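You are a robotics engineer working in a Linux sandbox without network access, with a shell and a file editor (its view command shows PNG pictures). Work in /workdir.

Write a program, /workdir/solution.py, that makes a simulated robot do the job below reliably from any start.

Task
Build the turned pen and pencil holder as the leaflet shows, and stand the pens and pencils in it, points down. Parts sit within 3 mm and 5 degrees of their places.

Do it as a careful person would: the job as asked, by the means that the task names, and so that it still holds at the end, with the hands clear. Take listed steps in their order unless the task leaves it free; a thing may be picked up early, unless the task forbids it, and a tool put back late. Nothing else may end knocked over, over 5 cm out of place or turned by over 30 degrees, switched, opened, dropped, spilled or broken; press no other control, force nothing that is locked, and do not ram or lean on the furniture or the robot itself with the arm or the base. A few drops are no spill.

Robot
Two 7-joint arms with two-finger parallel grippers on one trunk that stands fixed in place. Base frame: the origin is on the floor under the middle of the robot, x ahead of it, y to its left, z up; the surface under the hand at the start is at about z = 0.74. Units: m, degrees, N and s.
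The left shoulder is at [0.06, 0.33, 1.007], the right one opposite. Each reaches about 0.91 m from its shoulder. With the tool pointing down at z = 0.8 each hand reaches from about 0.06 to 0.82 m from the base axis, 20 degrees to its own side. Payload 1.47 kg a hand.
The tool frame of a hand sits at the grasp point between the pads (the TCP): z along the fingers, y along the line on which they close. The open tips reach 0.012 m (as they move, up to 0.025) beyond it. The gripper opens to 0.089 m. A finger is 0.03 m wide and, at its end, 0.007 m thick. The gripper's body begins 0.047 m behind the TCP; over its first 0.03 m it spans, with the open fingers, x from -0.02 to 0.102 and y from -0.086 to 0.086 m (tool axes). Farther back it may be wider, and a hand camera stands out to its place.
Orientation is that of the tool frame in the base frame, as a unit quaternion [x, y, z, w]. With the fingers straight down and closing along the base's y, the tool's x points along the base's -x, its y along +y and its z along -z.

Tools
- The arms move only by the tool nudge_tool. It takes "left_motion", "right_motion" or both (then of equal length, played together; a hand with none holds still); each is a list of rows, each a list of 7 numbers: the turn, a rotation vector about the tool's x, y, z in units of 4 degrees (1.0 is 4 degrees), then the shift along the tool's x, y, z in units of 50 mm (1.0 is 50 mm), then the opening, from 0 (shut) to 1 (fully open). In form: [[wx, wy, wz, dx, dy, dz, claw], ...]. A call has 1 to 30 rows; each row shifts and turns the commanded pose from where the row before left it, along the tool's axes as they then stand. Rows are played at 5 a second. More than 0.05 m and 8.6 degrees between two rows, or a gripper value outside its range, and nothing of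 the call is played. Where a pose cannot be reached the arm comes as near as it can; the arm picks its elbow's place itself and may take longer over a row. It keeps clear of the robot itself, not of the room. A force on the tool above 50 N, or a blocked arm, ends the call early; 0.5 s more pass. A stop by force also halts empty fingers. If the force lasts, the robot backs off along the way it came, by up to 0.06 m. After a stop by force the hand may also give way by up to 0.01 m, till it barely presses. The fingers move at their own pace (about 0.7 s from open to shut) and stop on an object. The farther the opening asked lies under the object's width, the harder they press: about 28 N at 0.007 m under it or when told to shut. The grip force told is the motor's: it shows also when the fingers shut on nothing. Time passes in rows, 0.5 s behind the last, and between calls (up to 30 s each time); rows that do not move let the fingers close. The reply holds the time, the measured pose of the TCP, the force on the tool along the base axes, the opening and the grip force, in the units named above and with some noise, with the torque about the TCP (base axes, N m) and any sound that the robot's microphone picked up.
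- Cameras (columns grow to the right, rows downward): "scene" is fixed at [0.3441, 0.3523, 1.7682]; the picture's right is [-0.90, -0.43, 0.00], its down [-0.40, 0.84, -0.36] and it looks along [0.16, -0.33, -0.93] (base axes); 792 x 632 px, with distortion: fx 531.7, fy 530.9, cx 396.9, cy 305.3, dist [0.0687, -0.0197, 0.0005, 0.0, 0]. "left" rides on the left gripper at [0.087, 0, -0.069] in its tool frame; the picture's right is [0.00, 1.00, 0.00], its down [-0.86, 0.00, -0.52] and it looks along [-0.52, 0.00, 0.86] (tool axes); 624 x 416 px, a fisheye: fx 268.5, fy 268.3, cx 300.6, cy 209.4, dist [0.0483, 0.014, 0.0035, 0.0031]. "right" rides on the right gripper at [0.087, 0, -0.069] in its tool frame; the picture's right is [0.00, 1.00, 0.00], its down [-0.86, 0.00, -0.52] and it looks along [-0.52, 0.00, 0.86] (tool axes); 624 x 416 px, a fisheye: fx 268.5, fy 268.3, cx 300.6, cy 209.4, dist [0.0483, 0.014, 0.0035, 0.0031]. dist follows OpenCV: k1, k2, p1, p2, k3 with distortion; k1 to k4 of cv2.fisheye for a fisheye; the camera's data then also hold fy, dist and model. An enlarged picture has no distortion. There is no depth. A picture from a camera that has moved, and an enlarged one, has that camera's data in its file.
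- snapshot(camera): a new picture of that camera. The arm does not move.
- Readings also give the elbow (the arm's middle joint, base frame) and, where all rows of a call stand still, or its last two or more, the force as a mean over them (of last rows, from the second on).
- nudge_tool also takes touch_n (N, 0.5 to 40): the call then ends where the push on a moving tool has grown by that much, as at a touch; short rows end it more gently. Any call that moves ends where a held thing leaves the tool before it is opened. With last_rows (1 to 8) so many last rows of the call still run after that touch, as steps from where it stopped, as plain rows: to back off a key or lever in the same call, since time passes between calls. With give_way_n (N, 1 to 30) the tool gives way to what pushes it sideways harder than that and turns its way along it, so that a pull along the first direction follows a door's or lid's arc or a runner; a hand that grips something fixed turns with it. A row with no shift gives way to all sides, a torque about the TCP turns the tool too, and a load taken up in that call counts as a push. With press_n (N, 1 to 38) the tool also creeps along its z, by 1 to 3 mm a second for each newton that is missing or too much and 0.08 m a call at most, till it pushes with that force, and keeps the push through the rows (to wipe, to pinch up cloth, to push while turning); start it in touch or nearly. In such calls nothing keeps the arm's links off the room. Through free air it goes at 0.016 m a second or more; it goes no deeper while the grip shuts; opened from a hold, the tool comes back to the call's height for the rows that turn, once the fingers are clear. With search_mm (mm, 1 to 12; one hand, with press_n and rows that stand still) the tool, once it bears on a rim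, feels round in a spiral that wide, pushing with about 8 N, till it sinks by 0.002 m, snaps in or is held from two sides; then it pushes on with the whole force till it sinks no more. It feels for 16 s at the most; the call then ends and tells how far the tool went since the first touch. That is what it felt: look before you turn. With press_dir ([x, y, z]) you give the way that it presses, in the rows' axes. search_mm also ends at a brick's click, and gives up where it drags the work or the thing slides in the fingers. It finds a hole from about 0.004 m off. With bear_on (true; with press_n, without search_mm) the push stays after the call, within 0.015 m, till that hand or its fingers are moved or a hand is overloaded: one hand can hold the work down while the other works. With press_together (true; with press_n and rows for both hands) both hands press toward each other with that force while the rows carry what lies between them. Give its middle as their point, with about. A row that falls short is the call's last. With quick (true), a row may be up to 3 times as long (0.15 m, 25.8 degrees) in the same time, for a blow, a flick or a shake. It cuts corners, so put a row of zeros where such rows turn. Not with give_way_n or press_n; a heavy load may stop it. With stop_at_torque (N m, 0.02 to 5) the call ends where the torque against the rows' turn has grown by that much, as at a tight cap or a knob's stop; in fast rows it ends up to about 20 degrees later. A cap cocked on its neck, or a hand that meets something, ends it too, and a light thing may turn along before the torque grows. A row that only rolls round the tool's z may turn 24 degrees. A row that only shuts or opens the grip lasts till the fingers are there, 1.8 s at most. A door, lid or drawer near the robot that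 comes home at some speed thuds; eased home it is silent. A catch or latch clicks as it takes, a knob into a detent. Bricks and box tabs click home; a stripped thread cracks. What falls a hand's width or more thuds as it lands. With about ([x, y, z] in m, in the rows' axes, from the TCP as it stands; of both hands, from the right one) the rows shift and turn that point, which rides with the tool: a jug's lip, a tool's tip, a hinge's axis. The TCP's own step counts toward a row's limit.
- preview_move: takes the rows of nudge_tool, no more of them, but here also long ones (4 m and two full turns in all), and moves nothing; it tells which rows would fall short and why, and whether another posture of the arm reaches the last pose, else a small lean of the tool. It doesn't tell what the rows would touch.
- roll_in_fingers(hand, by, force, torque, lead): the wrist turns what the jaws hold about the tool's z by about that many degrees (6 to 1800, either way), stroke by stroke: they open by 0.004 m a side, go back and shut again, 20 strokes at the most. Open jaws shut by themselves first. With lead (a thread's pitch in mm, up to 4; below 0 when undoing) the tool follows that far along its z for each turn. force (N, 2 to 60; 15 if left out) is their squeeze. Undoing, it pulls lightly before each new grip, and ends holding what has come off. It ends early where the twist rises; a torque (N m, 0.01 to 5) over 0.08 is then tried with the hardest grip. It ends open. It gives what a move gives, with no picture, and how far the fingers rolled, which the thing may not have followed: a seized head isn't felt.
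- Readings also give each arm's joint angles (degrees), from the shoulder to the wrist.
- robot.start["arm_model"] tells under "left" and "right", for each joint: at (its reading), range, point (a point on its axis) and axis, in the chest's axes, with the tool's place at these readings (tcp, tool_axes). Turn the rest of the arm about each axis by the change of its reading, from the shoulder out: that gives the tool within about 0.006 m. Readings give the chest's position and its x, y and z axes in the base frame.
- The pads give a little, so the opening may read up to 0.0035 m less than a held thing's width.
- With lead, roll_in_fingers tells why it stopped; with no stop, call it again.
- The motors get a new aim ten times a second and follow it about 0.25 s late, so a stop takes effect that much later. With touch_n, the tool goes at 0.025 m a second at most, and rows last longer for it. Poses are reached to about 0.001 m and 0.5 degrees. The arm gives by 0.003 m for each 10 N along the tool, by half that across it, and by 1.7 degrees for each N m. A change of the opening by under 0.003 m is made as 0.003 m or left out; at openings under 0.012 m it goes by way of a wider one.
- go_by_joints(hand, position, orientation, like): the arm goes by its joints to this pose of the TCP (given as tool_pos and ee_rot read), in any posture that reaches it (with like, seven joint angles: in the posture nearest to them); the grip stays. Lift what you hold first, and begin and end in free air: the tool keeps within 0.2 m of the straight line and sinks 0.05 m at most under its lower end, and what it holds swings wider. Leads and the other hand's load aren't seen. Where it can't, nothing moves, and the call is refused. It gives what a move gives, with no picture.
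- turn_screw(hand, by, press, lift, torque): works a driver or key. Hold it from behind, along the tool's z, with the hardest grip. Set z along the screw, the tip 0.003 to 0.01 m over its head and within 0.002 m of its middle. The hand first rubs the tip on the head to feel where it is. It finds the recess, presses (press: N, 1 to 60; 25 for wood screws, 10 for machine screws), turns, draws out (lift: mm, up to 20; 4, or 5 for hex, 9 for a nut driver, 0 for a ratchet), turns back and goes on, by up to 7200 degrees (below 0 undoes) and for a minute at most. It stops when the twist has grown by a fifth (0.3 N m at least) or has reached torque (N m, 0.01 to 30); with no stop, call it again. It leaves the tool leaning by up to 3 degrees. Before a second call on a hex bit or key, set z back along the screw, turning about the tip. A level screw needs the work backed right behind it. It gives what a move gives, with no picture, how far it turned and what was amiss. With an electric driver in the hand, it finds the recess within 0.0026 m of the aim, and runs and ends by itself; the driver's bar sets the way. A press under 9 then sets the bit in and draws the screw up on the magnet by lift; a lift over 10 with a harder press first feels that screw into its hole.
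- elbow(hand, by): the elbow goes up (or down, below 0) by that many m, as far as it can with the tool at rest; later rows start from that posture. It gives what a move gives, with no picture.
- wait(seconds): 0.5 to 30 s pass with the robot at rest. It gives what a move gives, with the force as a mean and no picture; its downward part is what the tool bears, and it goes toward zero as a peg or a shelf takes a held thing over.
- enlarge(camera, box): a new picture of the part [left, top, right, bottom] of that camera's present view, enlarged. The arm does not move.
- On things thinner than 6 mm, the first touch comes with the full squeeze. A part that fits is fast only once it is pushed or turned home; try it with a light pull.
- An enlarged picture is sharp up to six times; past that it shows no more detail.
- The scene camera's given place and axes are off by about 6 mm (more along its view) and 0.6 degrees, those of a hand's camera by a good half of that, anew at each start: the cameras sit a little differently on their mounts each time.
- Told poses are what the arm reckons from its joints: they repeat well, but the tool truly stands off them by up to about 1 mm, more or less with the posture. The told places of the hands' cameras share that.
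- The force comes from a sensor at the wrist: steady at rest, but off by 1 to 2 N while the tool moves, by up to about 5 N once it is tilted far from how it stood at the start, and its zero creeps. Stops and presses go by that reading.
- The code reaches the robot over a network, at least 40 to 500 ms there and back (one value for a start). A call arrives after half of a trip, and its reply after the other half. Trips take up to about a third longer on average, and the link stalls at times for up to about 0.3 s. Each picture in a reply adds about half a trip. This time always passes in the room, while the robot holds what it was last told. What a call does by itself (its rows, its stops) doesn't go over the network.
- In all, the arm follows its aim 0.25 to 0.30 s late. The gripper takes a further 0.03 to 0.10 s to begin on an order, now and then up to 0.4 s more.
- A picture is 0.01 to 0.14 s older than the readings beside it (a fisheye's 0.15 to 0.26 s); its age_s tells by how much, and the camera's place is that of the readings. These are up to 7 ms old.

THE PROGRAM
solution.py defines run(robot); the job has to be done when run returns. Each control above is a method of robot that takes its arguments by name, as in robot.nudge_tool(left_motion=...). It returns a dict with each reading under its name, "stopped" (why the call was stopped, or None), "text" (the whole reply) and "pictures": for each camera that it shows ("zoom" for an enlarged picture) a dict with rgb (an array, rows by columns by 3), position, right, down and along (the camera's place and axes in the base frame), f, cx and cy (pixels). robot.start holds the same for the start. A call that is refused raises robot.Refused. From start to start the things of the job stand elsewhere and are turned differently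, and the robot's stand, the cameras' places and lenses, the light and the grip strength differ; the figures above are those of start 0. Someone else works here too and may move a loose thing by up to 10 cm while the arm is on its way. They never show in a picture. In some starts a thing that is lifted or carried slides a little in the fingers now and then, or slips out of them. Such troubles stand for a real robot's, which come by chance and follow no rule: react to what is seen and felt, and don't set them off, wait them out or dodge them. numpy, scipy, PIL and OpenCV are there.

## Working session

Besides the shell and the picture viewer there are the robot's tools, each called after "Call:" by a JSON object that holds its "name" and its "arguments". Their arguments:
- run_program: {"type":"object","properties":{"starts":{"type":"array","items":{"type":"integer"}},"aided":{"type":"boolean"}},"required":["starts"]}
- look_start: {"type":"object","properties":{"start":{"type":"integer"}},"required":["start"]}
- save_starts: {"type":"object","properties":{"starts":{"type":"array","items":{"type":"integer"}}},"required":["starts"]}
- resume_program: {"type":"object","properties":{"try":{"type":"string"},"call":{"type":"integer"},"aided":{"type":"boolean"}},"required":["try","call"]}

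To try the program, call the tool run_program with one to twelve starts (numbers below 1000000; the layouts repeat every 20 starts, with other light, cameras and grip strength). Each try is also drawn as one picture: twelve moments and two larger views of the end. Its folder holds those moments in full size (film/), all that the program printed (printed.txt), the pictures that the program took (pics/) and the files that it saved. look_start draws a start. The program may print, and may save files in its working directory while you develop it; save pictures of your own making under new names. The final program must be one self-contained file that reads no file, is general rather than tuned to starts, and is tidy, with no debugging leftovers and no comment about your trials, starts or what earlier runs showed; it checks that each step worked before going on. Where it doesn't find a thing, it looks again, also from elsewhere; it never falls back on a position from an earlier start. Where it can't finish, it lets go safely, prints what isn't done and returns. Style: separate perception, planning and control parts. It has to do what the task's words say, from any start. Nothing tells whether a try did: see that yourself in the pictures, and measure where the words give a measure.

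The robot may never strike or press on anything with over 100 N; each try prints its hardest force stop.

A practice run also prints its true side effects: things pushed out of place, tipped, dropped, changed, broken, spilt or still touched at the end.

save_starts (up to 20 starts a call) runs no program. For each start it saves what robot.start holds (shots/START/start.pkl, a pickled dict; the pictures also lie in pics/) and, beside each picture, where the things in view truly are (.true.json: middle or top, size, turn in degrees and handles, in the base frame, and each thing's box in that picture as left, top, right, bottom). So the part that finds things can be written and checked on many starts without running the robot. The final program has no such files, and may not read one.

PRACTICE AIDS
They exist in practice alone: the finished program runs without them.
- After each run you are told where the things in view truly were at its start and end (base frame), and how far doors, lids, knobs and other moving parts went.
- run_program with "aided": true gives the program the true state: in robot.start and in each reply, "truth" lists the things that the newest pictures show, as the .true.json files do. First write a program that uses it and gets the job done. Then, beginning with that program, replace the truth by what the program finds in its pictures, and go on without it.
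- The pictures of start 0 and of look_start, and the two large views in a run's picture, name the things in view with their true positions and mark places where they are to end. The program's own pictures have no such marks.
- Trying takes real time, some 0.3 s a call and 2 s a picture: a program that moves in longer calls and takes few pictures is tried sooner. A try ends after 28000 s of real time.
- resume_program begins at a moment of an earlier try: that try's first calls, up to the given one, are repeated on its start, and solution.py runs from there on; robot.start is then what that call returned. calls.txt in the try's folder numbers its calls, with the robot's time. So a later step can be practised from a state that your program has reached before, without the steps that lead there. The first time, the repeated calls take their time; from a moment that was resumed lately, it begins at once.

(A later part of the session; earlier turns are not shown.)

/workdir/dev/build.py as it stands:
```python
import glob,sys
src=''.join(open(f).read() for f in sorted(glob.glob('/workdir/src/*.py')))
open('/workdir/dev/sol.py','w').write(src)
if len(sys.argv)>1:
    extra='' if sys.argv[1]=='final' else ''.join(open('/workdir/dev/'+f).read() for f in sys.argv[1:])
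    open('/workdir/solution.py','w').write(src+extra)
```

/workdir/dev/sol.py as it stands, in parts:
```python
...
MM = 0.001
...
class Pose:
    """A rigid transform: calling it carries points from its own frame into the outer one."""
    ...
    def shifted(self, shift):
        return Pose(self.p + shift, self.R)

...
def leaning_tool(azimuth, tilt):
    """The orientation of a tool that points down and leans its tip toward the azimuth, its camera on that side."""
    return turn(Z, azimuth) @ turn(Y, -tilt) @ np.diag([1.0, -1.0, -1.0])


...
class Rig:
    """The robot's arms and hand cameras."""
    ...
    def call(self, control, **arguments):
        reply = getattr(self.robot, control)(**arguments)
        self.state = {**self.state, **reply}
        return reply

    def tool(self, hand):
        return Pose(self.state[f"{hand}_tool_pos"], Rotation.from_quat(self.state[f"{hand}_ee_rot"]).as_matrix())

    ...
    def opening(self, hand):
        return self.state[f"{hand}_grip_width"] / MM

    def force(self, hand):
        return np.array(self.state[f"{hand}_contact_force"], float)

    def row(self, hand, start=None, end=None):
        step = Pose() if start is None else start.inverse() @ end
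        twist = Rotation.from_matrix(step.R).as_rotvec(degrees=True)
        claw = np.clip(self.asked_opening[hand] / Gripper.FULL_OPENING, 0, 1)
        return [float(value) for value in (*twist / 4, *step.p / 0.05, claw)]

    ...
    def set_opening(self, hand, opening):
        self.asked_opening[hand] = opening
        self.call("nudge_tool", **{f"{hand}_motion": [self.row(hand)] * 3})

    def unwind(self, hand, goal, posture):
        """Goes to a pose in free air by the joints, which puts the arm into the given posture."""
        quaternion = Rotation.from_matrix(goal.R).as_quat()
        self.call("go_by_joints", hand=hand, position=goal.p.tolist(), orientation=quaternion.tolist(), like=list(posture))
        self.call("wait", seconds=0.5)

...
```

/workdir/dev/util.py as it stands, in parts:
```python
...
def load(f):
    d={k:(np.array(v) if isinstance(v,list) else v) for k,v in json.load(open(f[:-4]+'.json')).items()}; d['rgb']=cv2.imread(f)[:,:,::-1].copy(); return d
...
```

```bash
cd /workdir; cat runs/009_start0/trace.txt | cut -c1-200
```

```text
  #19 move l 281.8mm err [1.1, 0.2, 0.1] 0.34 F [0.2, 0.0, 0.4]   [-9, -28, 22, 131, 11, 45, -2]
  #20 move r 281.6mm err [0.3, -0.1, 0.0] 0.19 F [0.1, 0.1, 0.1]   [-13, -29, 26, 131, 15, 46, -4]
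  #22 fit leaflet q 0.46 n 378 moved [-4.8, 3.46, 0.0] lean 0.0 
  #22 fit rack q 0.38 n 598 moved [5.77, -0.85, 0.0] lean 0.0 TRUTH d=[0.3, 1.2, 0.0] tilt 0
  #23 fit desk base q 0.33 n 433 moved [-1.38, -1.29, -0.81] lean 0.0 TRUTH d=[-0.4, -0.3, -0.8] tilt 0 dyaw -60.0
  #23 fit desk base q 0.57 n 432 moved [-1.36, -1.26, -0.79] lean 0.0 TRUTH d=[-0.4, -0.3, -0.8] tilt 0 dyaw 0.0
  #24 fit cup foot q 0.59 n 393 moved [-1.44, 2.49, -0.04] lean 0.0 TRUTH d=[1.1, -2.0, 0.5] tilt 0
  #25 fit walnut band q 0.56 n 388 moved [1.1, 1.58, -0.68] lean 0.0 TRUTH d=[1.6, -2.4, -0.7] tilt 0
  #26 fit walnut band q 0.22 n 407 moved [-3.07, 1.29, 1.46] lean 0.0 TRUTH d=[-200.1, -582.7, 1.5] tilt 0
  #27 fit tall maple ring q 0.57 n 400 moved [1.38, 1.18, 0.25] lean 0.0 TRUTH d=[1.9, -2.3, 0.8] tilt 0
  #28 fit red band q 0.57 n 388 moved [-3.72, 4.07, -2.29] lean 0.0 TRUTH d=[-1.7, 0.1, -2.3] tilt 0
  #28 fit grooved cup rim q 0.25 n 280 moved [2.81, 0.05, -1.22] lean 0.0 TRUTH d=[316.8, 164.1, -0.7] tilt 0
  #29 fit grooved cup rim q 0.58 n 278 moved [-4.85, 5.64, -1.37] lean 0.0 TRUTH d=[-0.8, -0.4, -0.9] tilt 0
  #29 fit drilled top q 0.42 n 465 moved [-1.42, -1.06, 0.19] lean 0.0 TRUTH d=[-0.4, -0.6, -0.3] tilt 0 dyaw 55.1
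  #29 fit drilled top q 0.44 n 464 moved [-1.39, -1.07, 0.34] lean 0.0 TRUTH d=[-0.4, -0.6, -0.2] tilt 0 dyaw -55.6
  #29 fit drilled top q 0.35 n 467 moved [-1.37, -1.05, 0.08] lean 0.0 TRUTH d=[-0.4, -0.5, -0.4] tilt 0 dyaw -33.2
  #29 fit drilled top q 0.35 n 464 moved [-1.39, -1.04, 0.02] lean 0.0 TRUTH d=[-0.4, -0.5, -0.5] tilt 0 dyaw -28.6
  #29 fit drilled top q 0.72 n 465 moved [-1.42, -1.09, 0.39] lean 0.0 TRUTH d=[-0.4, -0.6, -0.1] tilt 0 dyaw -0.3
  #29 fit drilled top q 0.72 n 465 moved [-1.42, -1.09, 0.39] lean 0.0 TRUTH d=[-0.4, -0.6, -0.1] tilt 0 dyaw -0.3
  #29 fit drilled top q 0.35 n 464 moved [-1.37, -1.04, 0.05] lean 0.0 TRUTH d=[-0.4, -0.5, -0.5] tilt 0 dyaw 31.6
  #29 fit drilled top q 0.34 n 465 moved [-1.37, -1.04, 0.05] lean 0.0 TRUTH d=[-0.4, -0.5, -0.5] tilt 0 dyaw 28.2
  #30 fit paper clip dish q 0.62 n 228 moved [0.21, 1.85, -0.17] lean 0.0 TRUTH d=[-0.3, -0.2, 0.3] tilt 0
#30 PLAN cup foot [0.58, 0.19, 0.74] (np.float64(0.1), 'right', 'tilt 20', 'az 50') 0.6s
  #31 move l 281.6mm err [-0.2, -0.3, -0.1] 0.17 F [0.3, -0.1, 0.4]   [-18, -40, -7, 140, 9, 52, -29]
  #35 move r 478.8mm err [-0.74, -0.16, 0.01] 0.43 F [-0.1, 0.4, 0.1]   [34, 48, 15, 76, -14, 37, 2]
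  #36 fit cup foot q 0.68 n 375 moved [-1.21, 1.65, 0.07] lean 0.0 TRUTH d=[-0.1, -0.4, 0.5] tilt 0
  #37 move r 20.0mm err [0.26, -0.21, -0.76] 0.22 F [0.2, 0.2, -0.3]   
  #38 move r 29.2mm err [0.56, 0.29, 0.44] 0.72 F [0.1, 0.3, 0.2]  {'touch_n': 7} 
  #39 move r 0.8mm err [-0.44, 0.09, 0.84] 0.37 F [0.0, 0.4, 0.2]   
  #40 move r 1.0mm err [0.46, 0.29, -0.46] 0.57 F [0.0, 0.4, 0.2]   
  #41 move r 0.7mm err [-0.44, -0.01, -0.26] 0.22 F [-0.1, 0.4, 0.0]   
  #42 fit cup foot q 0.64 n 372 moved [0.0, 0.1, -0.02] lean 0.0 TRUTH d=[-0.1, -0.3, 0.5] tilt 0
  #44 move r 20.0mm err [0.0, -0.4, 0.5] 0.0 F [0.0, 0.4, -0.5]   
  #45 fit cup foot q 0.62 n 368 moved [0.21, 0.48, 0.08] lean 0.24 TRUTH d=[-0.0, -0.2, 0.1] tilt 0
  #46 move r 205.3mm err [1.01, 0.48, -0.52] 0.38 F [-0.1, 0.4, -0.6]   [20, 21, 13, 122, -10, 17, 4]
  #47 fit cup foot q 0.65 n 368 moved [-0.06, 0.01, -0.02] lean 0.35 TRUTH d=[0.5, 0.3, 0.2] tilt 0
  #48 fit desk base q 0.57 n 402 moved [0.55, 0.69, 0.96] lean 0.0 TRUTH d=[0.2, 0.4, 0.2] tilt 0 dyaw 0.0
  #49 move r 76.3mm err [-0.57, -0.43, -0.21] 0.32 F [-0.3, 0.4, -0.7]   
  #50 fit cup foot q 0.65 n 368 moved [-0.01, -0.05, -0.02] lean 0.35 TRUTH d=[-0.5, -0.1, -0.5] tilt 0
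  #51 move r 2.9mm err [0.63, 0.08, 0.17] 0.38 F [0.0, 0.4, -0.6]   
  #52 move r 0.7mm err [-0.57, -0.42, 0.07] 0.25 F [0.0, 0.4, -0.4]   
  #53 move r 0.7mm err [0.53, -0.12, -0.33] 0.25 F [0.0, 0.5, -0.6]   
  #54 STOPPED stopped in row 13 (right hand): the force on the tool changed by as much as was asked; the commanded pose now lies on the row's line, as far along as the tool got
  #54 move r 13.7mm err [0.13, -0.12, 5.47] 0.42 F [-0.3, 0.3, -0.7] NOT OK {'touch_n': 5} 
#55 CONTACT right [0.23, -0.12, 2.77] F [-0.5, -0.1, -1.0]
#56 PRESSED right [1.53, 0.68, -3.23] F [-3.2, -2.0, 10.2]
  #58 move r 50.0mm err [-1.6, -0.4, -8.8] 0.45 F [-0.1, 0.3, -0.1] NOT OK  
  #59 fit cup foot q 0.69 n 376 moved [0.94, 0.35, -0.98] lean 0.36 TRUTH d=[0.0, -0.4, 0.7] tilt 0
#59 SEATED right [0.94, 0.35, -0.98] 0.36
#59 PLAN walnut band [0.7, 0.38, 0.74] (np.float64(0.2), 'left', 'tilt 20', 'az 0') 0.3s
  #61 move r 599.0mm err [0.0, -0.1, -0.9] 0.12 F [-0.1, 0.6, 0.0]   [-12, -40, -12, 140, 4, 52, -25]
  #65 move l 413.9mm err [-0.12, -0.18, -0.55] 0.26 F [0.3, 0.3, 0.3]   [-7, 33, 3, 105, 0, 22, -4]
  #66 fit walnut band q 0.69 n 396 moved [-1.59, 1.55, 0.6] lean 0.0 TRUTH d=[0.0, -0.9, -0.1] tilt 0
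  #67 move l 19.0mm err [0.26, -0.53, 0.64] 0.4 F [0.2, 0.1, 0.3]   
  #68 move l 30.7mm err [0.16, 0.97, -0.26] 0.27 F [0.3, 0.2, 0.7]  {'touch_n': 7} 
  #69 move l 1.0mm err [-0.14, -0.43, -0.06] 0.3 F [0.4, 0.2, 0.7]   
  #70 move l 0.5mm err [-0.14, -0.43, -0.16] 0.3 F [0.3, 0.2, 0.5]   
  #71 move l 0.5mm err [-0.04, 0.67, 0.94] 0.4 F [0.1, 0.3, 0.2]   
  #72 fit walnut band q 0.7 n 394 moved [-0.28, 0.24, -0.06] lean 0.0 TRUTH d=[-0.3, -0.6, -0.1] tilt 0
  #74 move l 20.0mm err [0.2, -0.1, -0.4] 0.0 F [0.1, 0.2, -0.1]   
  #75 fit walnut band q 0.74 n 392 moved [0.12, 0.33, 0.08] lean 0.31 TRUTH d=[0.0, -0.4, -0.5] tilt 0
  #76 move l 350.5mm err [-0.29, 0.55, 0.47] 0.16 F [0.1, 0.1, 0.1]   [11, 13, 17, 130, -5, 18, -2]
  #77 fit walnut band q 0.73 n 392 moved [0.01, -0.02, 0.01] lean 0.12 TRUTH d=[0.1, -0.0, -0.3] tilt 0
  #78 fit cup foot q 0.65 n 404 moved [0.8, -0.13, -0.94] lean 0.0 TRUTH d=[-0.0, -0.8, 0.7] tilt 0
  #79 move l 78.5mm err [-0.04, -0.34, 0.13] 0.45 F [0.3, 0.0, 0.1]   
  #80 fit walnut band q 0.71 n 393 moved [0.01, -0.02, 0.02] lean 0.31 TRUTH d=[0.0, -0.1, -0.6] tilt 0
  #81 move l 3.2mm err [0.06, -0.37, 0.44] 0.27 F [0.1, 0.0, 0.2]   
  #82 move l 0.6mm err [-0.44, 0.53, 0.34] 0.27 F [0.0, -0.1, 0.3]   
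  #83 move l 0.8mm err [-0.04, -0.47, -0.66] 0.47 F [0.2, 0.0, 0.2]   
  #84 STOPPED stopped in row 11 (left hand): the force on the tool changed by as much as was asked; the commanded pose now lies on the row's line, as far along as the tool got
  #84 move l 12.4mm err [0.16, -0.37, 4.44] 0.35 F [-0.5, 0.9, 0.8] NOT OK {'touch_n': 5} 
#85 CONTACT left [0.26, -0.57, 1.54] F [-0.8, 0.6, -0.1]
#86 PRESSED left [1.76, -1.97, -2.06] F [-3.3, 1.6, 9.8]
  #88 move l 50.0mm err [-0.4, 1.3, -6.7] 0.6 F [-0.2, 0.2, 0.0]   
  #89 fit walnut band q 0.69 n 395 moved [0.47, -1.33, -0.45] lean 0.36 TRUTH d=[0.4, -1.0, -0.2] tilt 0
#89 SEATED left [0.47, -1.33, -0.45] 0.36
#89 PLAN tall maple ring [0.72, 0.22, 0.74] (np.float64(0.1), 'left', 'tilt 20', 'az -10') 0.5s
  #91 move l 220.9mm err [-0.59, 0.39, 0.01] 0.19 F [0.2, -0.1, 0.1]   [5, 36, 5, 98, -6, 26, 3]
  #92 fit tall maple ring q 0.65 n 406 moved [-1.47, 1.6, -0.72] lean 0.0 TRUTH d=[0.4, -0.7, 0.0] tilt 0
  #93 move l 20.8mm err [0.18, 0.09, 0.93] 0.4 F [0.4, 0.2, 0.1]   
  #94 move l 30.9mm err [-0.32, -0.21, -0.37] 0.51 F [0.5, 0.1, 0.4]  {'touch_n': 7} 
  #95 move l 0.5mm err [0.68, -0.01, -0.27] 0.39 F [0.1, -0.1, 0.1]   
  #96 move l 0.7mm err [-0.32, -0.21, -0.27] 0.39 F [0.2, 0.1, 0.1]   
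  #97 move l 0.5mm err [-0.22, 0.09, 0.83] 0.49 F [0.4, 0.2, -0.1]   
  #98 fit tall maple ring q 0.64 n 403 moved [-0.23, 0.36, 0.32] lean 0.0 TRUTH d=[0.2, -0.4, 0.4] tilt 0
  #100 move l 20.0mm err [0.4, 0.4, -0.3] 0.11 F [0.3, 0.0, -0.3]   
  #101 fit tall maple ring q 0.63 n 400 moved [0.09, -0.4, 0.02] lean 0.37 TRUTH d=[-0.4, -0.3, 0.1] tilt 0
  #102 move l 243.2mm err [0.63, -0.99, 0.35] 0.34 F [0.2, 0.2, -0.2]   [11, 10, 17, 130, -3, 20, -3]
  #103 fit tall maple ring q 0.66 n 401 moved [0.02, -0.02, 0.03] lean 0.08 TRUTH d=[-0.1, -0.6, 0.1] tilt 0
  #104 fit walnut band q 0.6 n 402 moved [0.63, -1.2, 0.06] lean 0.0 TRUTH d=[0.6, -1.0, 0.3] tilt 0
  #105 move l 77.1mm err [-0.22, -0.44, -0.07] 0.32 F [0.3, 0.1, -0.1]   
  #106 fit tall maple ring q 0.67 n 400 moved [0.06, -0.04, 0.04] lean 0.12 TRUTH d=[0.3, -0.4, -0.2] tilt 0
  #107 move l 3.0mm err [-0.62, 0.65, -0.23] 0.2 F [0.1, 0.0, -0.2]   
  #108 move l 0.9mm err [0.68, 0.05, -0.33] 0.49 F [0.2, -0.2, -0.2]   
  #109 move l 0.8mm err [0.18, -0.45, 0.67] 0.39 F [-0.1, 0.2, -0.5]   
  #110 move l 13.7mm err [-0.22, 0.15, 2.67] 0.32 F [1.0, -0.4, 3.8]  {'touch_n': 5} 
#111 CONTACT left [-0.22, 0.15, -0.33] F [0.9, -0.1, 3.9]
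#112 PRESSED left [0.28, -0.25, -0.73] F [-2.5, 1.8, 11.0]
  #114 move l 50.0mm err [-0.4, -0.1, -8.4] 0.49 F [0.4, 0.0, 0.0] NOT OK  
  #115 fit tall maple ring q 0.7 n 406 moved [0.11, -0.69, -0.47] lean 0.33 TRUTH d=[-0.3, -0.6, 0.3] tilt 0
#115 SEATED left [0.11, -0.69, -0.47] 0.33
#115 PLAN red band [0.43, 0.39, 0.74] (np.float64(0.6), 'right', 'tilt 25', 'az 60') 0.6s
  #117 move l 519.3mm err [-0.1, 0.5, 0.0] 0.38 F [0.3, -0.2, 0.0]   [-14, -40, -11, 140, 6, 52, -26]
  #122 move r 906.8mm err [81.53, -110.62, 285.28] 6.5 F [0.0, 0.9, -0.2] NOT OK  [49, 55, 20, 22, -18, 78, 3]
  #124 move r 50.0mm err [-0.9, -0.3, -48.1] 0.0 F [0.0, 0.5, -0.3] NOT OK  
  #126 move r 755.3mm err [0.0, -0.5, 0.3] 0.29 F [0.3, 0.7, -0.2]   [-19, -40, -7, 140, 10, 53, -30]
  #129 move l 281.7mm err [-0.3, -0.6, 0.0] 0.34 F [0.4, 0.4, 0.3]   [-8, -28, 22, 131, 11, 46, -2]
  #130 move r 281.9mm err [0.9, -0.8, 0.0] 0.27 F [0.3, 0.5, -0.3]   [-10, -28, 24, 131, 13, 46, -3]
  #132 fit leaflet q 0.48 n 378 moved [-4.07, 3.33, 0.0] lean 0.0 
  #132 fit rack q 0.39 n 598 moved [6.1, -1.57, 0.0] lean 0.0 TRUTH d=[0.6, 0.4, 0.0] tilt 0
  #133 fit desk base q 0.46 n 220 moved [-2.57, -1.59, -0.46] lean 0.0 TRUTH d=[-0.1, -0.6, -0.5] tilt 0 dyaw 60.0
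  #133 fit desk base q 0.59 n 248 moved [-2.58, -1.59, -0.41] lean 0.0 TRUTH d=[-0.1, -0.6, -0.4] tilt 0 dyaw -0.0
  #134 fit cup foot q 0.08 n 380 moved [-2.96, -6.22, 0.59] lean 0.0 TRUTH d=[25.0, -523.2, -11.9] tilt 0
  #135 fit cup foot q 0.0 n 0 moved [0.0, 0.0, 0.0] lean 0.0 TRUTH d=[0.5, 5.5, -12.5] tilt 0
  #136 fit cup foot q 0.09 n 380 moved [8.41, 3.8, 0.14] lean 0.0 TRUTH d=[98.9, -528.2, -12.4] tilt 0
  #137 fit cup foot q 0.16 n 178 moved [-2.75, -8.56, -0.1] lean 0.0 TRUTH d=[32.7, -293.1, -12.6] tilt 0
  #138 fit walnut band q 0.22 n 407 moved [0.31, 2.96, 0.66] lean 0.0 TRUTH d=[-91.7, -238.0, -48.3] tilt 0
  #139 fit tall maple ring q 0.19 n 396 moved [-8.89, -7.29, -0.91] lean 0.0 TRUTH d=[-191.9, 19.2, -60.4] tilt 0
  #140 fit red band q 0.57 n 388 moved [-4.79, 3.93, -2.32] lean 0.0 TRUTH d=[-0.3, -0.1, -2.3] tilt 0
  #140 fit grooved cup rim q 0.58 n 278 moved [-3.96, 5.45, -1.37] lean 0.0 TRUTH d=[0.0, -0.5, -0.9] tilt 0
  #140 fit drilled top q 0.42 n 465 moved [-0.87, -1.17, -0.32] lean 0.0 TRUTH d=[0.1, -0.7, -0.8] tilt 0 dyaw 55.0
  #140 fit drilled top q 0.44 n 464 moved [-0.86, -1.18, -0.3] lean 0.0 TRUTH d=[0.1, -0.7, -0.8] tilt 0 dyaw -55.7
  #140 fit drilled top q 0.35 n 464 moved [-0.84, -1.17, -0.43] lean 0.0 TRUTH d=[0.2, -0.7, -0.9] tilt 0 dyaw -28.2
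  #140 fit drilled top q 0.35 n 464 moved [-0.84, -1.17, -0.43] lean 0.0 TRUTH d=[0.2, -0.7, -0.9] tilt 0 dyaw -28.1
  #140 fit drilled top q 0.71 n 466 moved [-0.88, -1.2, -0.19] lean 0.0 TRUTH d=[0.1, -0.7, -0.7] tilt 0 dyaw -0.3
  #140 fit drilled top q 0.71 n 466 moved [-0.88, -1.2, -0.19] lean 0.0 TRUTH d=[0.1, -0.7, -0.7] tilt 0 dyaw -0.3
  #140 fit drilled top q 0.34 n 465 moved [-0.83, -1.17, -0.51] lean 0.0 TRUTH d=[0.2, -0.7, -1.0] tilt 0 dyaw 28.1
  #140 fit drilled top q 0.34 n 465 moved [-0.83, -1.16, -0.53] lean 0.0 TRUTH d=[0.2, -0.7, -1.0] tilt 0 dyaw 28.2
  #141 fit paper clip dish q 0.64 n 228 moved [0.83, -1.14, -0.01] lean 0.0 TRUTH d=[0.3, -0.6, 0.5] tilt 0
#141 PLAN red band [0.43, 0.39, 0.74] (np.float64(0.6), 'right', 'tilt 25', 'az 60') 0.6s
  #142 move l 281.7mm err [0.4, 0.4, -0.3] 0.23 F [0.6, -0.1, 0.4]   [-18, -40, -8, 140, 9, 52, -29]
  #146 move r 660.2mm err [53.81, -92.58, 285.2] 7.6 F [0.1, 0.5, -0.1] NOT OK  [49, 56, 34, 22, -33, 80, 10]
  #148 move r 50.0mm err [-0.1, -1.2, -47.3] 0.16 F [0.4, 0.7, -0.2] NOT OK  
  #150 move r 770.4mm err [0.6, -0.6, -0.4] 0.12 F [0.2, 0.5, -0.5]   [-29, -39, 1, 139, 18, 54, -36]
  #153 move l 281.6mm err [-0.2, 0.2, -1.5] 0.4 F [0.7, 0.5, 0.0]   [-7, -28, 21, 131, 11, 46, -1]
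  #154 move r 281.7mm err [-0.8, -0.1, -0.2] 0.31 F [0.0, 0.6, -0.7]   [-20, -31, 31, 131, 20, 47, -8]
  #156 fit leaflet q 0.5 n 377 moved [-6.47, 5.57, 0.0] lean 0.0 
  #156 fit rack q 0.36 n 598 moved [5.78, -1.16, 0.0] lean 0.0 TRUTH d=[0.3, 0.8, 0.0] tilt 0
  #157 fit desk base q 0.42 n 186 moved [-2.74, -1.57, -1.24] lean 0.0 TRUTH d=[-0.2, -0.6, -1.2] tilt 0 dyaw 60.0
  #157 fit desk base q 0.58 n 205 moved [-2.73, -1.61, -0.98] lean 0.0 TRUTH d=[-0.2, -0.6, -1.0] tilt 0 dyaw -0.0
  #158 fit cup foot q 0.08 n 380 moved [-0.28, -7.37, 0.89] lean 0.0 TRUTH d=[25.2, -529.4, -11.6] tilt 0
  #159 fit cup foot q 0.09 n 380 moved [6.03, 11.76, 0.01] lean 0.0 TRUTH d=[96.5, -525.2, -12.5] tilt 0
  #160 fit cup foot q 0.0 n 0 moved [0.0, 0.0, 0.0] lean 0.0 TRUTH d=[-2.0, 3.0, -12.5] tilt 0
  #161 fit cup foot q 0.15 n 172 moved [0.97, -8.17, 0.46] lean 0.0 TRUTH d=[34.0, -292.7, -12.0] tilt 0
  #162 fit walnut band q 0.21 n 407 moved [0.14, 2.82, 1.24] lean 0.0 TRUTH d=[-91.9, -238.2, -47.8] tilt 0
  #163 fit tall maple ring q 0.18 n 396 moved [-9.04, -7.29, -1.37] lean 0.0 TRUTH d=[-192.0, 19.2, -60.9] tilt 0
  #164 fit red band q 0.56 n 388 moved [-4.89, 3.87, -3.13] lean 0.0 TRUTH d=[-0.4, -0.1, -3.1] tilt 0
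  #164 fit grooved cup rim q 0.59 n 278 moved [-1.71, 5.61, -2.12] lean 0.0 TRUTH d=[-0.2, -0.4, -1.6] tilt 0
  #164 fit drilled top q 0.42 n 465 moved [-1.19, -1.24, -0.54] lean 0.0 TRUTH d=[-0.2, -0.7, -1.0] tilt 0 dyaw 54.9
  #164 fit drilled top q 0.44 n 465 moved [-1.2, -1.25, -0.37] lean 0.0 TRUTH d=[-0.2, -0.8, -0.9] tilt 0 dyaw -55.7
  #164 fit drilled top q 0.35 n 466 moved [-1.16, -1.24, -0.62] lean 0.0 TRUTH d=[-0.2, -0.7, -1.1] tilt 0 dyaw -29.0
  #164 fit drilled top q 0.35 n 466 moved [-1.16, -1.24, -0.62] lean 0.0 TRUTH d=[-0.2, -0.7, -1.1] tilt 0 dyaw -29.0
  #164 fit drilled top q 0.71 n 466 moved [-1.21, -1.28, -0.39] lean 0.0 TRUTH d=[-0.2, -0.8, -0.9] tilt 0 dyaw -0.4
  #164 fit drilled top q 0.71 n 466 moved [-1.21, -1.28, -0.39] lean 0.0 TRUTH d=[-0.2, -0.8, -0.9] tilt 0 dyaw -0.4
  #164 fit drilled top q 0.35 n 466 moved [-1.15, -1.23, -0.68] lean 0.0 TRUTH d=[-0.1, -0.7, -1.2] tilt 0 dyaw 31.9
  #164 fit drilled top q 0.35 n 465 moved [-1.13, -1.25, -0.6] lean 0.0 TRUTH d=[-0.1, -0.8, -1.1] tilt 0 dyaw 28.3
  #165 fit paper clip dish q 0.61 n 228 moved [0.58, -1.28, -0.38] lean 0.0 TRUTH d=[0.1, -0.8, 0.1] tilt 0
#165 PLAN red band [0.43, 0.39, 0.74] (np.float64(1.1), 'right', 'tilt 25', 'az 60') 0.6s
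  #166 move l 281.5mm err [-0.2, 0.0, -0.1] 0.29 F [0.3, 0.3, 0.2]   [-17, -40, -8, 140, 8, 52, -28]
  #170 move r 659.7mm err [51.81, -91.82, 287.42] 7.23 F [0.3, 0.3, -0.1] NOT OK  [48, 56, 42, 23, -40, 80, 10]
  #172 move r 50.0mm err [-1.0, -0.4, -47.9] 0.0 F [-0.1, 0.5, -0.6] NOT OK  
  #174 move r 771.7mm err [1.0, -0.6, 0.7] 0.12 F [0.2, 0.6, -0.6]   [-41, -39, 10, 138, 26, 57, -42]
  #177 move l 281.6mm err [0.4, -0.2, 0.1] 0.42 F [0.3, 0.2, 0.0]   [-8, -28, 21, 131, 11, 46, -1]
  #178 move r 281.9mm err [0.1, 0.3, -0.7] 0.15 F [0.0, 0.5, -0.7]   [-32, -36, 40, 130, 30, 50, -16]
  #180 fit leaflet q 0.53 n 377 moved [-6.51, 1.23, 0.0] lean 0.0 
  #180 fit rack q 0.4 n 599 moved [6.17, -0.99, 0.0] lean 0.0 TRUTH d=[0.7, 1.0, 0.0] tilt 0
  #181 fit desk base q 0.43 n 189 moved [-2.97, -1.1, -0.55] lean 0.0 TRUTH d=[-0.5, -0.1, -0.5] tilt 0 dyaw 60.0
  #181 fit desk base q 0.6 n 207 moved [-2.95, -1.12, -0.44] lean 0.0 TRUTH d=[-0.5, -0.1, -0.4] tilt 0 dyaw 0.0
  #182 fit cup foot q 0.08 n 381 moved [-1.61, 9.17, -0.44] lean 0.0 TRUTH d=[26.4, -505.3, -12.9] tilt 0
  #183 fit cup foot q 0.09 n 380 moved [9.89, 9.03, 0.05] lean 0.0 TRUTH d=[100.4, -528.0, -12.4] tilt 0
  #184 fit cup foot q 0.15 n 139 moved [3.24, -7.72, -0.16] lean 0.0 TRUTH d=[38.7, -292.2, -12.7] tilt 0
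  #185 fit cup foot q 0.29 n 111 moved [-2.25, -5.09, -0.27] lean 0.0 TRUTH d=[-1.8, 2.9, -12.8] tilt 0
  #186 fit walnut band q 0.22 n 407 moved [-2.82, 1.51, 1.48] lean 0.0 TRUTH d=[-94.8, -239.5, -47.5] tilt 0
  #187 fit tall maple ring q 0.13 n 395 moved [-6.41, -9.63, -0.75] lean 0.0 TRUTH d=[-189.4, 16.9, -60.3] tilt 0
  #188 fit red band q 0.58 n 388 moved [-5.4, 4.33, -1.87] lean 0.0 TRUTH d=[-0.9, 0.3, -1.9] tilt 0
  #188 fit grooved cup rim q 0.59 n 278 moved [-4.33, 5.99, -1.4] lean 0.0 TRUTH d=[-0.3, -0.0, -0.9] tilt 0
  #188 fit drilled top q 0.42 n 466 moved [-1.16, -0.76, -0.09] lean 0.0 TRUTH d=[-0.2, -0.3, -0.6] tilt 0 dyaw 55.0
  #188 fit drilled top q 0.44 n 465 moved [-1.17, -0.76, -0.06] lean 0.0 TRUTH d=[-0.2, -0.3, -0.6] tilt 0 dyaw -55.6
  #188 fit drilled top q 0.35 n 466 moved [-1.14, -0.76, -0.13] lean 0.0 TRUTH d=[-0.1, -0.3, -0.6] tilt 0 dyaw -28.7
  #188 fit drilled top q 0.35 n 467 moved [-1.14, -0.75, -0.14] lean 0.0 TRUTH d=[-0.1, -0.3, -0.6] tilt 0 dyaw -28.7
  #188 fit drilled top q 0.71 n 468 moved [-1.18, -0.79, 0.08] lean 0.0 TRUTH d=[-0.2, -0.3, -0.4] tilt 0 dyaw -0.3
  #188 fit drilled top q 0.71 n 468 moved [-1.18, -0.79, 0.08] lean 0.0 TRUTH d=[-0.2, -0.3, -0.4] tilt 0 dyaw -0.3
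  #188 fit drilled top q 0.35 n 465 moved [-1.14, -0.78, -0.19] lean 0.0 TRUTH d=[-0.1, -0.3, -0.7] tilt 0 dyaw 30.5
  #188 fit drilled top q 0.35 n 464 moved [-1.12, -0.77, -0.22] lean 0.0 TRUTH d=[-0.1, -0.3, -0.7] tilt 0 dyaw 28.5
  #189 fit paper clip dish q 0.62 n 228 moved [0.43, -0.56, -0.28] lean 0.0 TRUTH d=[-0.1, -0.1, 0.2] tilt 0
Traceback (most recent call last):
  File "solution.py", line 1249, in run
    try: _run(robot)
         ~~~~^^^^^^^
  File "solution.py", line 1193, in run
    Job(robot).build()
    ~~~~~~~~~~~~~~~~^^
  File "solution.py", line 1178, in build
    cost, hand, grip, station = self.planner.transfer(thing, self.world.seat(kind, hole))
                                                             ~~~~~~~~~~~~~~~^^^^^^^^^^^^
  File "solution.py", line 702, in seat
    return upright(support.pose(np.array([along, 0, support.kind.shape.height]) * MM) - Z * kind.shoulder * MM, base.pose.yaw)
                   ^^^^^^^^^^^^
AttributeError: 'NoneType' object has no attribute 'pose'
```

View /workdir/runs/009_start0/film.png

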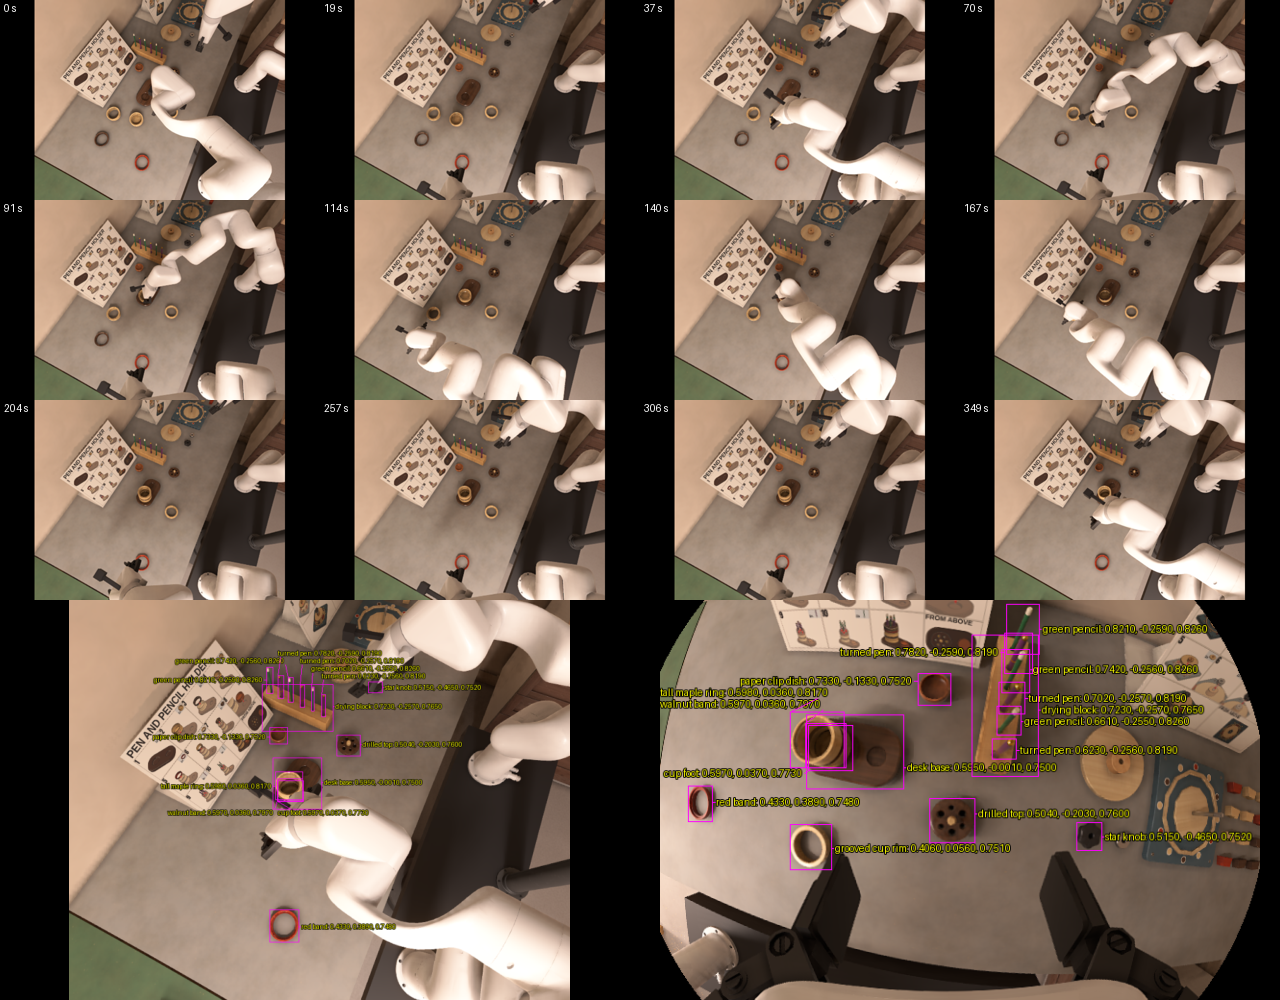

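```bash
cd /workdir; ls runs/009_start0 | head -8; sed -n 50,60p runs/009_start0/calls.txt | cut -c1-400; cat runs/009_start0/printed.txt | head; python3 - <<'E'
import pickle
s=pickle.load(open('shots/0/start.pkl','rb')); print(s['text'][:1500])
E
```

```text
calls.txt
film
film.png
fit_023_desk_base.jpg
fit_024_cup_foot.jpg
fit_025_walnut_band.jpg
fit_026_walnut_band.jpg
fit_027_tall_maple_ring.jpg
50 78.2 s enlarge
51 79.8 s nudge_tool
52 81.2 s nudge_tool
53 82.5 s nudge_tool
54 85.8 s nudge_tool
55 87.0 s wait
56 89.3 s nudge_tool
57 91.3 s nudge_tool
58 93.7 s nudge_tool
59 93.9 s enlarge
60 101.2 s nudge_tool
the right hand was held up on its way
the right hand was held up on its way
the right hand was held up on its way
y: _run(robot)
         ~~~~^^^^^^^
  File "solution.py", line 1193, in run
    Job(robot).build()
    ~~~~~~~~~~~~~~~~^^
  File "solution.py", line 1178, in build
    cost, hand, grip, station = self.planner.transfer(thing, self.world.seat(kind, hole))
clock: 0.0
left_tool_pos: [0.4492, 0.111, 1.0133]
left_ee_rot: [0.0, 1.0, 0.0, 0.0]
left_contact_force: [0.0, 0.0, 0.0]
left_wrist_torque: [0.0, 0.0, 0.0]
left_grip_width: 0.0887
left_grasp_force: 0.1
left_joint angles: [27.1, -5.9, 2.1, 115.8, 0.2, 70.1, -150.8]
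left_elbow: [0.079, 0.318, 1.3041]
right_tool_pos: [0.3961, -0.2391, 1.0812]
right_ee_rot: [-0.001, 1.0, 0.0, 0.0]
right_contact_force: [0.0, 0.0, 0.0]
right_wrist_torque: [0.0, 0.0, 0.0]
right_grip_width: 0.0887
right_grasp_force: 0.0
right_joint angles: [76.4, -39.1, -42.6, 121.1, -25.3, 89.8, -139.1]
right_elbow: [0.0579, -0.4891, 1.259]
chest position: [0.0, 0.0, 1.007]
chest axes: [[1.0, 0.0004, 0.0], [-0.0004, 1.0, 0.0], [0.0, 0.0, 1.0]]
```

```bash
cd /workdir; cat > dev/exp1.py <<'E'

def run(robot):
    hand='right'; st=dict(robot.start)
    class R(Rig):
        def __init__(s): s.robot=robot; s.state=st; s.asked_opening={'right':71,'left':89}
    rig=R(); t0=rig.tool(hand)
    def show(tag,r=None):
        t=rig.tool(hand); print(tag, np.round((t.p-t0.p)/MM,1), np.round(Rotation.from_matrix(t.R@t0.R.T).as_rotvec(degrees=True),2), 'F',rig.force(hand), 'w',rig.opening(hand), (r or {}).get('stopped') or '')
    def move(d,n=1,tail=2,**o):
        t=rig.tool(hand); row=rig.row(hand,t,t.shifted(np.array(d)*MM/n))
        r=rig.call('nudge_tool',right_motion=[row]*n+[rig.row(hand)]*tail,**o); show('move %s %s'%(d,o or ''),r); return r
    for k in range(3): move([0,0,0])
    show('wait',rig.call('wait',seconds=1))
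    for k in range(5): move([0.3,0,0])
    for k in range(5): move([-0.3,0,0])
    move([0,0,10]); move([0,0,-10]); move([0,0,10]); move([0,0,-10])
    r=move([0,0,-14],14,touch_n=5); print(r['text'][:200]); move([0,0,0]); move([0,0,0])
    down=(rig.tool(hand).R.T@-Z).tolist()
    r=move([0,0,0],8,0,press_n=12,press_dir=down); print(r['text'])
    show('wait',rig.call('wait',seconds=1)); move([0,0,0]); 
    rig.set_opening(hand,89); show('open'); move([0,0,0]); move([0,0,20],2); move([0,0,0])
E
python3 dev/build.py exp1.py
```

```text
(no output)
```

Call:
{"name": "resume_program", "arguments": {"try": "009_start0", "call": 53, "aided": true}}

```text
start 0: the program ran to its end; ended at 125 s after 28 calls; force stops 0; side effects: none; picture: runs/010_start0/film.png
truly, at the start (base frame, m): desk base middle [0.594, -0.001, 0.75], turned -93.0 degrees; cup foot middle [0.575, 0.192, 0.76], turned 80.0 degrees; walnut band middle [0.702, 0.379, 0.748], turned 139.0 degrees; tall maple ring middle [0.717, 0.221, 0.757], turned -96.0 degrees; red band middle [0.433, 0.389, 0.748], turned 44.0 degrees; grooved cup rim middle [0.406, 0.056, 0.751], turned 76.0 degrees; drilled top middle [0.504, -0.203, 0.76], turned -49.0 degrees; paper clip dish middle [0.733, -0.133, 0.752], turned -149.0 degrees; turned pen middle [0.623, -0.256, 0.819], turned 89.0 degrees; green pencil middle [0.661, -0.255, 0.826], turned 89.0 degrees; turned pen middle [0.702, -0.257, 0.819], turned 89.0 degrees; green pencil middle [0.742, -0.256, 0.826], turned 89.0 degrees; turned pen middle [0.782, -0.259, 0.819], turned 89.0 degrees; green pencil middle [0.821, -0.259, 0.826], turned 89.0 degrees; star knob middle [0.515, -0.465, 0.752], turned 90.0 degrees
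truly, at the end (base frame, m): desk base middle [0.595, -0.001, 0.75], turned -93.0 degrees; cup foot middle [0.597, 0.038, 0.773], turned 69.0 degrees; walnut band middle [0.702, 0.379, 0.748], turned 139.0 degrees; tall maple ring middle [0.717, 0.221, 0.757], turned -96.0 degrees; red band middle [0.433, 0.389, 0.748], turned 44.0 degrees; grooved cup rim middle [0.406, 0.056, 0.751], turned 76.0 degrees; drilled top middle [0.504, -0.203, 0.76], turned -49.0 degrees; paper clip dish middle [0.733, -0.133, 0.752], turned -149.0 degrees; turned pen middle [0.623, -0.256, 0.819], turned 89.0 degrees; green pencil middle [0.661, -0.255, 0.826], turned 89.0 degrees; turned pen middle [0.702, -0.257, 0.819], turned 89.0 degrees; green pencil middle [0.742, -0.256, 0.826], turned 89.0 degrees; turned pen middle [0.782, -0.259, 0.819], turned 89.0 degrees; green pencil middle [0.821, -0.259, 0.826], turned 89.0 degrees; pen holder leaflet middle [0.895, 0.001, 0.873], turned -91.0 degrees; drying block middle [0.723, -0.257, 0.765], turned -91.0 degrees
0, 10]  [0.1 0.5 9.9] [ 0.07 -0.11  0.48] F [ 0.   0.4 -0.7] w 79.2 
move [0, 0, -10]  [-0.1  0.2  0.3] [ 0.07 -0.11  0.48] F [ 0.   0.6 -0.7] w 79.2 
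move [0, 0, 10]  [ 0.   0.1 10.4] [ 0.07 -0.11  0.48] F [ 0.   0.5 -0.7] w 79.2 
move [0, 0, -10]  [ 0.   0.1 -0.1] [ 0.07 -0.11  0.48] F [ 0.   0.5 -0.6] w 79.2 
move [0, 0, -14] {'touch_n': 5} [-0.4  0.  -8.4] [ 0.07 -0.11  0.48] F [-0.1  0.3 -0.6] w 79.2 stopped in row 12 (right hand): the force on the tool changed by as much as was asked; the commanded pose now lies on the row's line, as far along as the tool got
clock: 110.4
left_tool_pos: [0.42, 0.4697, 1.0998]
left_ee_rot: [0.966, 0.001, 0.26, 0.0]
left_contact_force: [0.0, 0.0, 0.4]
left_wrist_torque: [0.01, 0.05, 0.0]
left_grip_width: 0.0887
left_grasp_fo
move [0, 0, 0]  [-0.3  0.  -8. ] [ 0.07 -0.11  0.48] F [-0.4  0.  -0.8] w 79.2 
move [0, 0, 0]  [-0.3  0.  -7.9] [ 0.07 -0.11  0.48] F [-0.4  0.  -0.7] w 79.2 
move [0, 0, 0] {'press_n': 12, 'press_dir': [-0.3455720129214213, -0.004112452369760683, 0.9383832221544368]} [  1.6   1.  -14.4] [ 0.48 -0.32 -0.07] F [-4.3 -2.6  9.9] w 78.89999999999999 
clock: 116.0
left_tool_pos: [0.4197, 0.4696, 1.1]
left_ee_rot: [0.966, 0.001, 0.26, 0.0]
left_contact_force: [0.3, 0.1, 0.5]
left_mean force: [0.26, 0.05, 0.38]
left_wrist_torque: [0.0, 0.08, -0.01]
left_grip_width: 0.0887
left_grasp_force: 0.0
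left_joint angles: [-18.0, -39.8, -7.4, 139.9, 9.4, 52.4, -28.6]
left_elbow: [-0.082, 0.2908, 1.266]
right_tool_pos: [0.5987, 0.0387, 0.7948]
right_ee_rot: [0.934, 0.309, 0.17, -0.056]
right_contact_force: [-4.3, -2.6, 9.9]
right_mean force: [-3.61, -2.22, 8.08]
right_wrist_torque: [-0.13, 0.06, -0.1]
right_grip_width: 0.0789
right_grasp_force: 27.5
right_joint angles: [24.5, 36.9, 10.1, 103.4, -12.9, 20.0, 6.2]
right_elbow: [0.2539, -0.2309, 1.21]
right joints allow a turn about the tool's z of: [210.0, -210.0]
chest position: [-0.0003, -0.0001, 1.007]
chest axes: [[1.0, 0.0, 0.0003], [0.0, 1.0, 0.0001], [-0.0003, -0.0001, 1.0]]
wait [  1.7   1.1 -14.4] [ 0.44 -0.33  0.14] F [-4.  -2.6  9.7] w 78.89999999999999 
move [0, 0, 0]  [  1.7   1.1 -14.4] [ 0.44 -0.33  0.14] F [-2.6 -1.7  9.3] w 78.89999999999999 
open [  1.6   1.1 -14.4] [ 0.44 -0.33  0.14] F [-0.1  0.6  0.2] w 88.7 
move [0, 0, 0]  [  1.6   1.1 -14.4] [ 0.44 -0.33  0.14] F [-0.2  0.5  0.1] w 88.7 
move [0, 0, 20]  [-0.3  0.2 -2.1] [-0.18 -0.3   0.16] F [0.  0.6 0.2] w 88.7 
move [0, 0, 0]  [-0.4  0.3 -2.3] [-0.07 -0.26  0.18] F [-0.1  0.6  0. ] w 88.7
```

```bash
cd /workdir; head -17 runs/010_start0/printed.txt
```

```text
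move [0, 0, 0]  [0.  0.  0.1] [0. 0. 0.] F [-0.1  0.5 -0.5] w 79.2 
move [0, 0, 0]  [0.  0.  0.1] [0. 0. 0.] F [-0.2  0.5 -0.6] w 79.2 
move [0, 0, 0]  [0.  0.  0.1] [0. 0. 0.] F [-0.1  0.5 -0.5] w 79.2 
wait [0.  0.  0.1] [0. 0. 0.] F [-0.1  0.4 -0.5] w 79.2 
move [0.3, 0, 0]  [0.  0.  0.1] [0. 0. 0.] F [-0.1  0.5 -0.6] w 79.2 
move [0.3, 0, 0]  [0.  0.  0.1] [0. 0. 0.] F [ 0.   0.5 -0.6] w 79.2 
move [0.3, 0, 0]  [ 1.   0.9 -0.2] [0. 0. 0.] F [-0.4  0.6 -0.8] w 79.2 
move [0.3, 0, 0]  [ 1.   0.9 -0.1] [0. 0. 0.] F [-0.2  0.5 -0.6] w 79.2 
move [0.3, 0, 0]  [ 1.   0.9 -0.1] [0. 0. 0.] F [-0.3  0.4 -0.7] w 79.2 
move [-0.3, 0, 0]  [ 1.   0.9 -0.1] [0. 0. 0.] F [-0.2  0.5 -0.7] w 79.2 
move [-0.3, 0, 0]  [ 1.   0.9 -0.1] [0. 0. 0.] F [-0.4  0.4 -0.7] w 79.2 
move [-0.3, 0, 0]  [ 1.   0.9 -0.1] [0. 0. 0.] F [-0.2  0.5 -0.7] w 79.2 
move [-0.3, 0, 0]  [ 0.2  0.3 -0.5] [0. 0. 0.] F [-0.1  0.5 -0.6] w 79.2 
move [-0.3, 0, 0]  [ 0.1  0.3 -0.6] [0. 0. 0.] F [-0.1  0.5 -0.6] w 79.2 
move [0, 0, 10]  [0.1 0.5 9.9] [ 0.07 -0.11  0.48] F [ 0.   0.4 -0.7] w 79.2 
move [0, 0, -10]  [-0.1  0.2  0.3] [ 0.07 -0.11  0.48] F [ 0.   0.6 -0.7] w 79.2 
move [0, 0, 10]  [ 0.   0.1 10.4] [ 0.07 -0.11  0.48] F [ 0.   0.5 -0.7] w 79.2 
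```

```bash
cd /workdir; cat > dev/exp1.py <<'E'

def run(robot):
    hand='right'; rig=Rig(robot); rng=np.random.default_rng(1)
    aim=Pose((0.55,-0.15,0.98),leaning_tool(20,20))
    rig.unwind(hand,aim,(0,0,0,120,0,40,0))
    out=open('exp.txt','w')
    def show(tag):
        t=rig.tool(hand); print(tag, np.round((t.p-aim.p)/MM,1), np.round(Rotation.from_matrix(t.R@aim.R.T).as_rotvec(degrees=True),2),file=out,flush=True)
    def move(d,n=1,rot=(0,0,0),tail=2,**o):
        nonlocal aim
        rows=[]
        for k in range(n):
            new=Pose(aim.p+np.array(d)*MM/n, Rotation.from_rotvec(np.array(rot)/n,degrees=True).as_matrix()@aim.R); rows.append(rig.row(hand,aim,new)); aim=new
        rig.call('nudge_tool',right_motion=rows+[rig.row(hand)]*tail,**o); show('move %s %d %s %s'%(np.round(d,1),n,np.round(rot),o or ''))
    show('start')
    for k in range(6): 
        d=rng.normal(size=3)*[60,60,15]; r=rng.normal(size=3)*[3,3,12]; move(d,8,r); move(-d,8,-r)
    for k in range(12): move([0.3,0,0])
    for k in range(12): move([0,0.3,0])
    for k in range(8): move([0,0,-2])
    for k in range(4): move([0,0,6],3); move([0,0,-6],3)
    for k in range(8): move([0,0,0],1,(0,0.15,0))
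    for k in range(3): move([0,0,6],3); move([0,0,-6],6,touch_n=5)
E
python3 dev/build.py exp1.py
```

```text
(no output)
```

Call:
{"name": "run_program", "arguments": {"starts": [0], "aided": true}}

```text
start 0: the program ran to its end; ended at 118 s after 68 calls; force stops 0; side effects: none; picture: runs/011_start0/film.png
truly, at the start (base frame, m): desk base middle [0.594, -0.001, 0.75], turned -93.0 degrees; cup foot middle [0.575, 0.192, 0.76], turned 80.0 degrees; walnut band middle [0.702, 0.379, 0.748], turned 139.0 degrees; tall maple ring middle [0.717, 0.221, 0.757], turned -96.0 degrees; red band middle [0.433, 0.389, 0.748], turned 44.0 degrees; grooved cup rim middle [0.406, 0.056, 0.751], turned 76.0 degrees; drilled top middle [0.504, -0.203, 0.76], turned -49.0 degrees; paper clip dish middle [0.733, -0.133, 0.752], turned -149.0 degrees; turned pen middle [0.623, -0.256, 0.819], turned 89.0 degrees; green pencil middle [0.661, -0.255, 0.826], turned 89.0 degrees; turned pen middle [0.702, -0.257, 0.819], turned 89.0 degrees; green pencil middle [0.742, -0.256, 0.826], turned 89.0 degrees; turned pen middle [0.782, -0.259, 0.819], turned 89.0 degrees; green pencil middle [0.821, -0.259, 0.826], turned 89.0 degrees; star knob middle [0.515, -0.465, 0.752], turned 90.0 degrees
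truly, at the end (base frame, m): desk base middle [0.594, -0.001, 0.75], turned -93.0 degrees; cup foot middle [0.575, 0.192, 0.76], turned 80.0 degrees; walnut band middle [0.702, 0.379, 0.748], turned 139.0 degrees; tall maple ring middle [0.717, 0.221, 0.757], turned -96.0 degrees; red band middle [0.433, 0.389, 0.748], turned 44.0 degrees; grooved cup rim middle [0.406, 0.056, 0.751], turned 76.0 degrees; drilled top middle [0.504, -0.203, 0.76], turned -49.0 degrees; paper clip dish middle [0.733, -0.133, 0.752], turned -149.0 degrees; turned pen middle [0.623, -0.256, 0.819], turned 89.0 degrees; green pencil middle [0.661, -0.255, 0.826], turned 89.0 degrees; turned pen middle [0.702, -0.257, 0.819], turned 89.0 degrees; green pencil middle [0.742, -0.256, 0.826], turned 89.0 degrees; turned pen middle [0.782, -0.259, 0.819], turned 89.0 degrees; green pencil middle [0.821, -0.259, 0.826], turned 89.0 degrees; drying block middle [0.723, -0.257, 0.765], turned -91.0 degrees; star knob middle [0.515, -0.465, 0.752], turned 90.0 degrees
```

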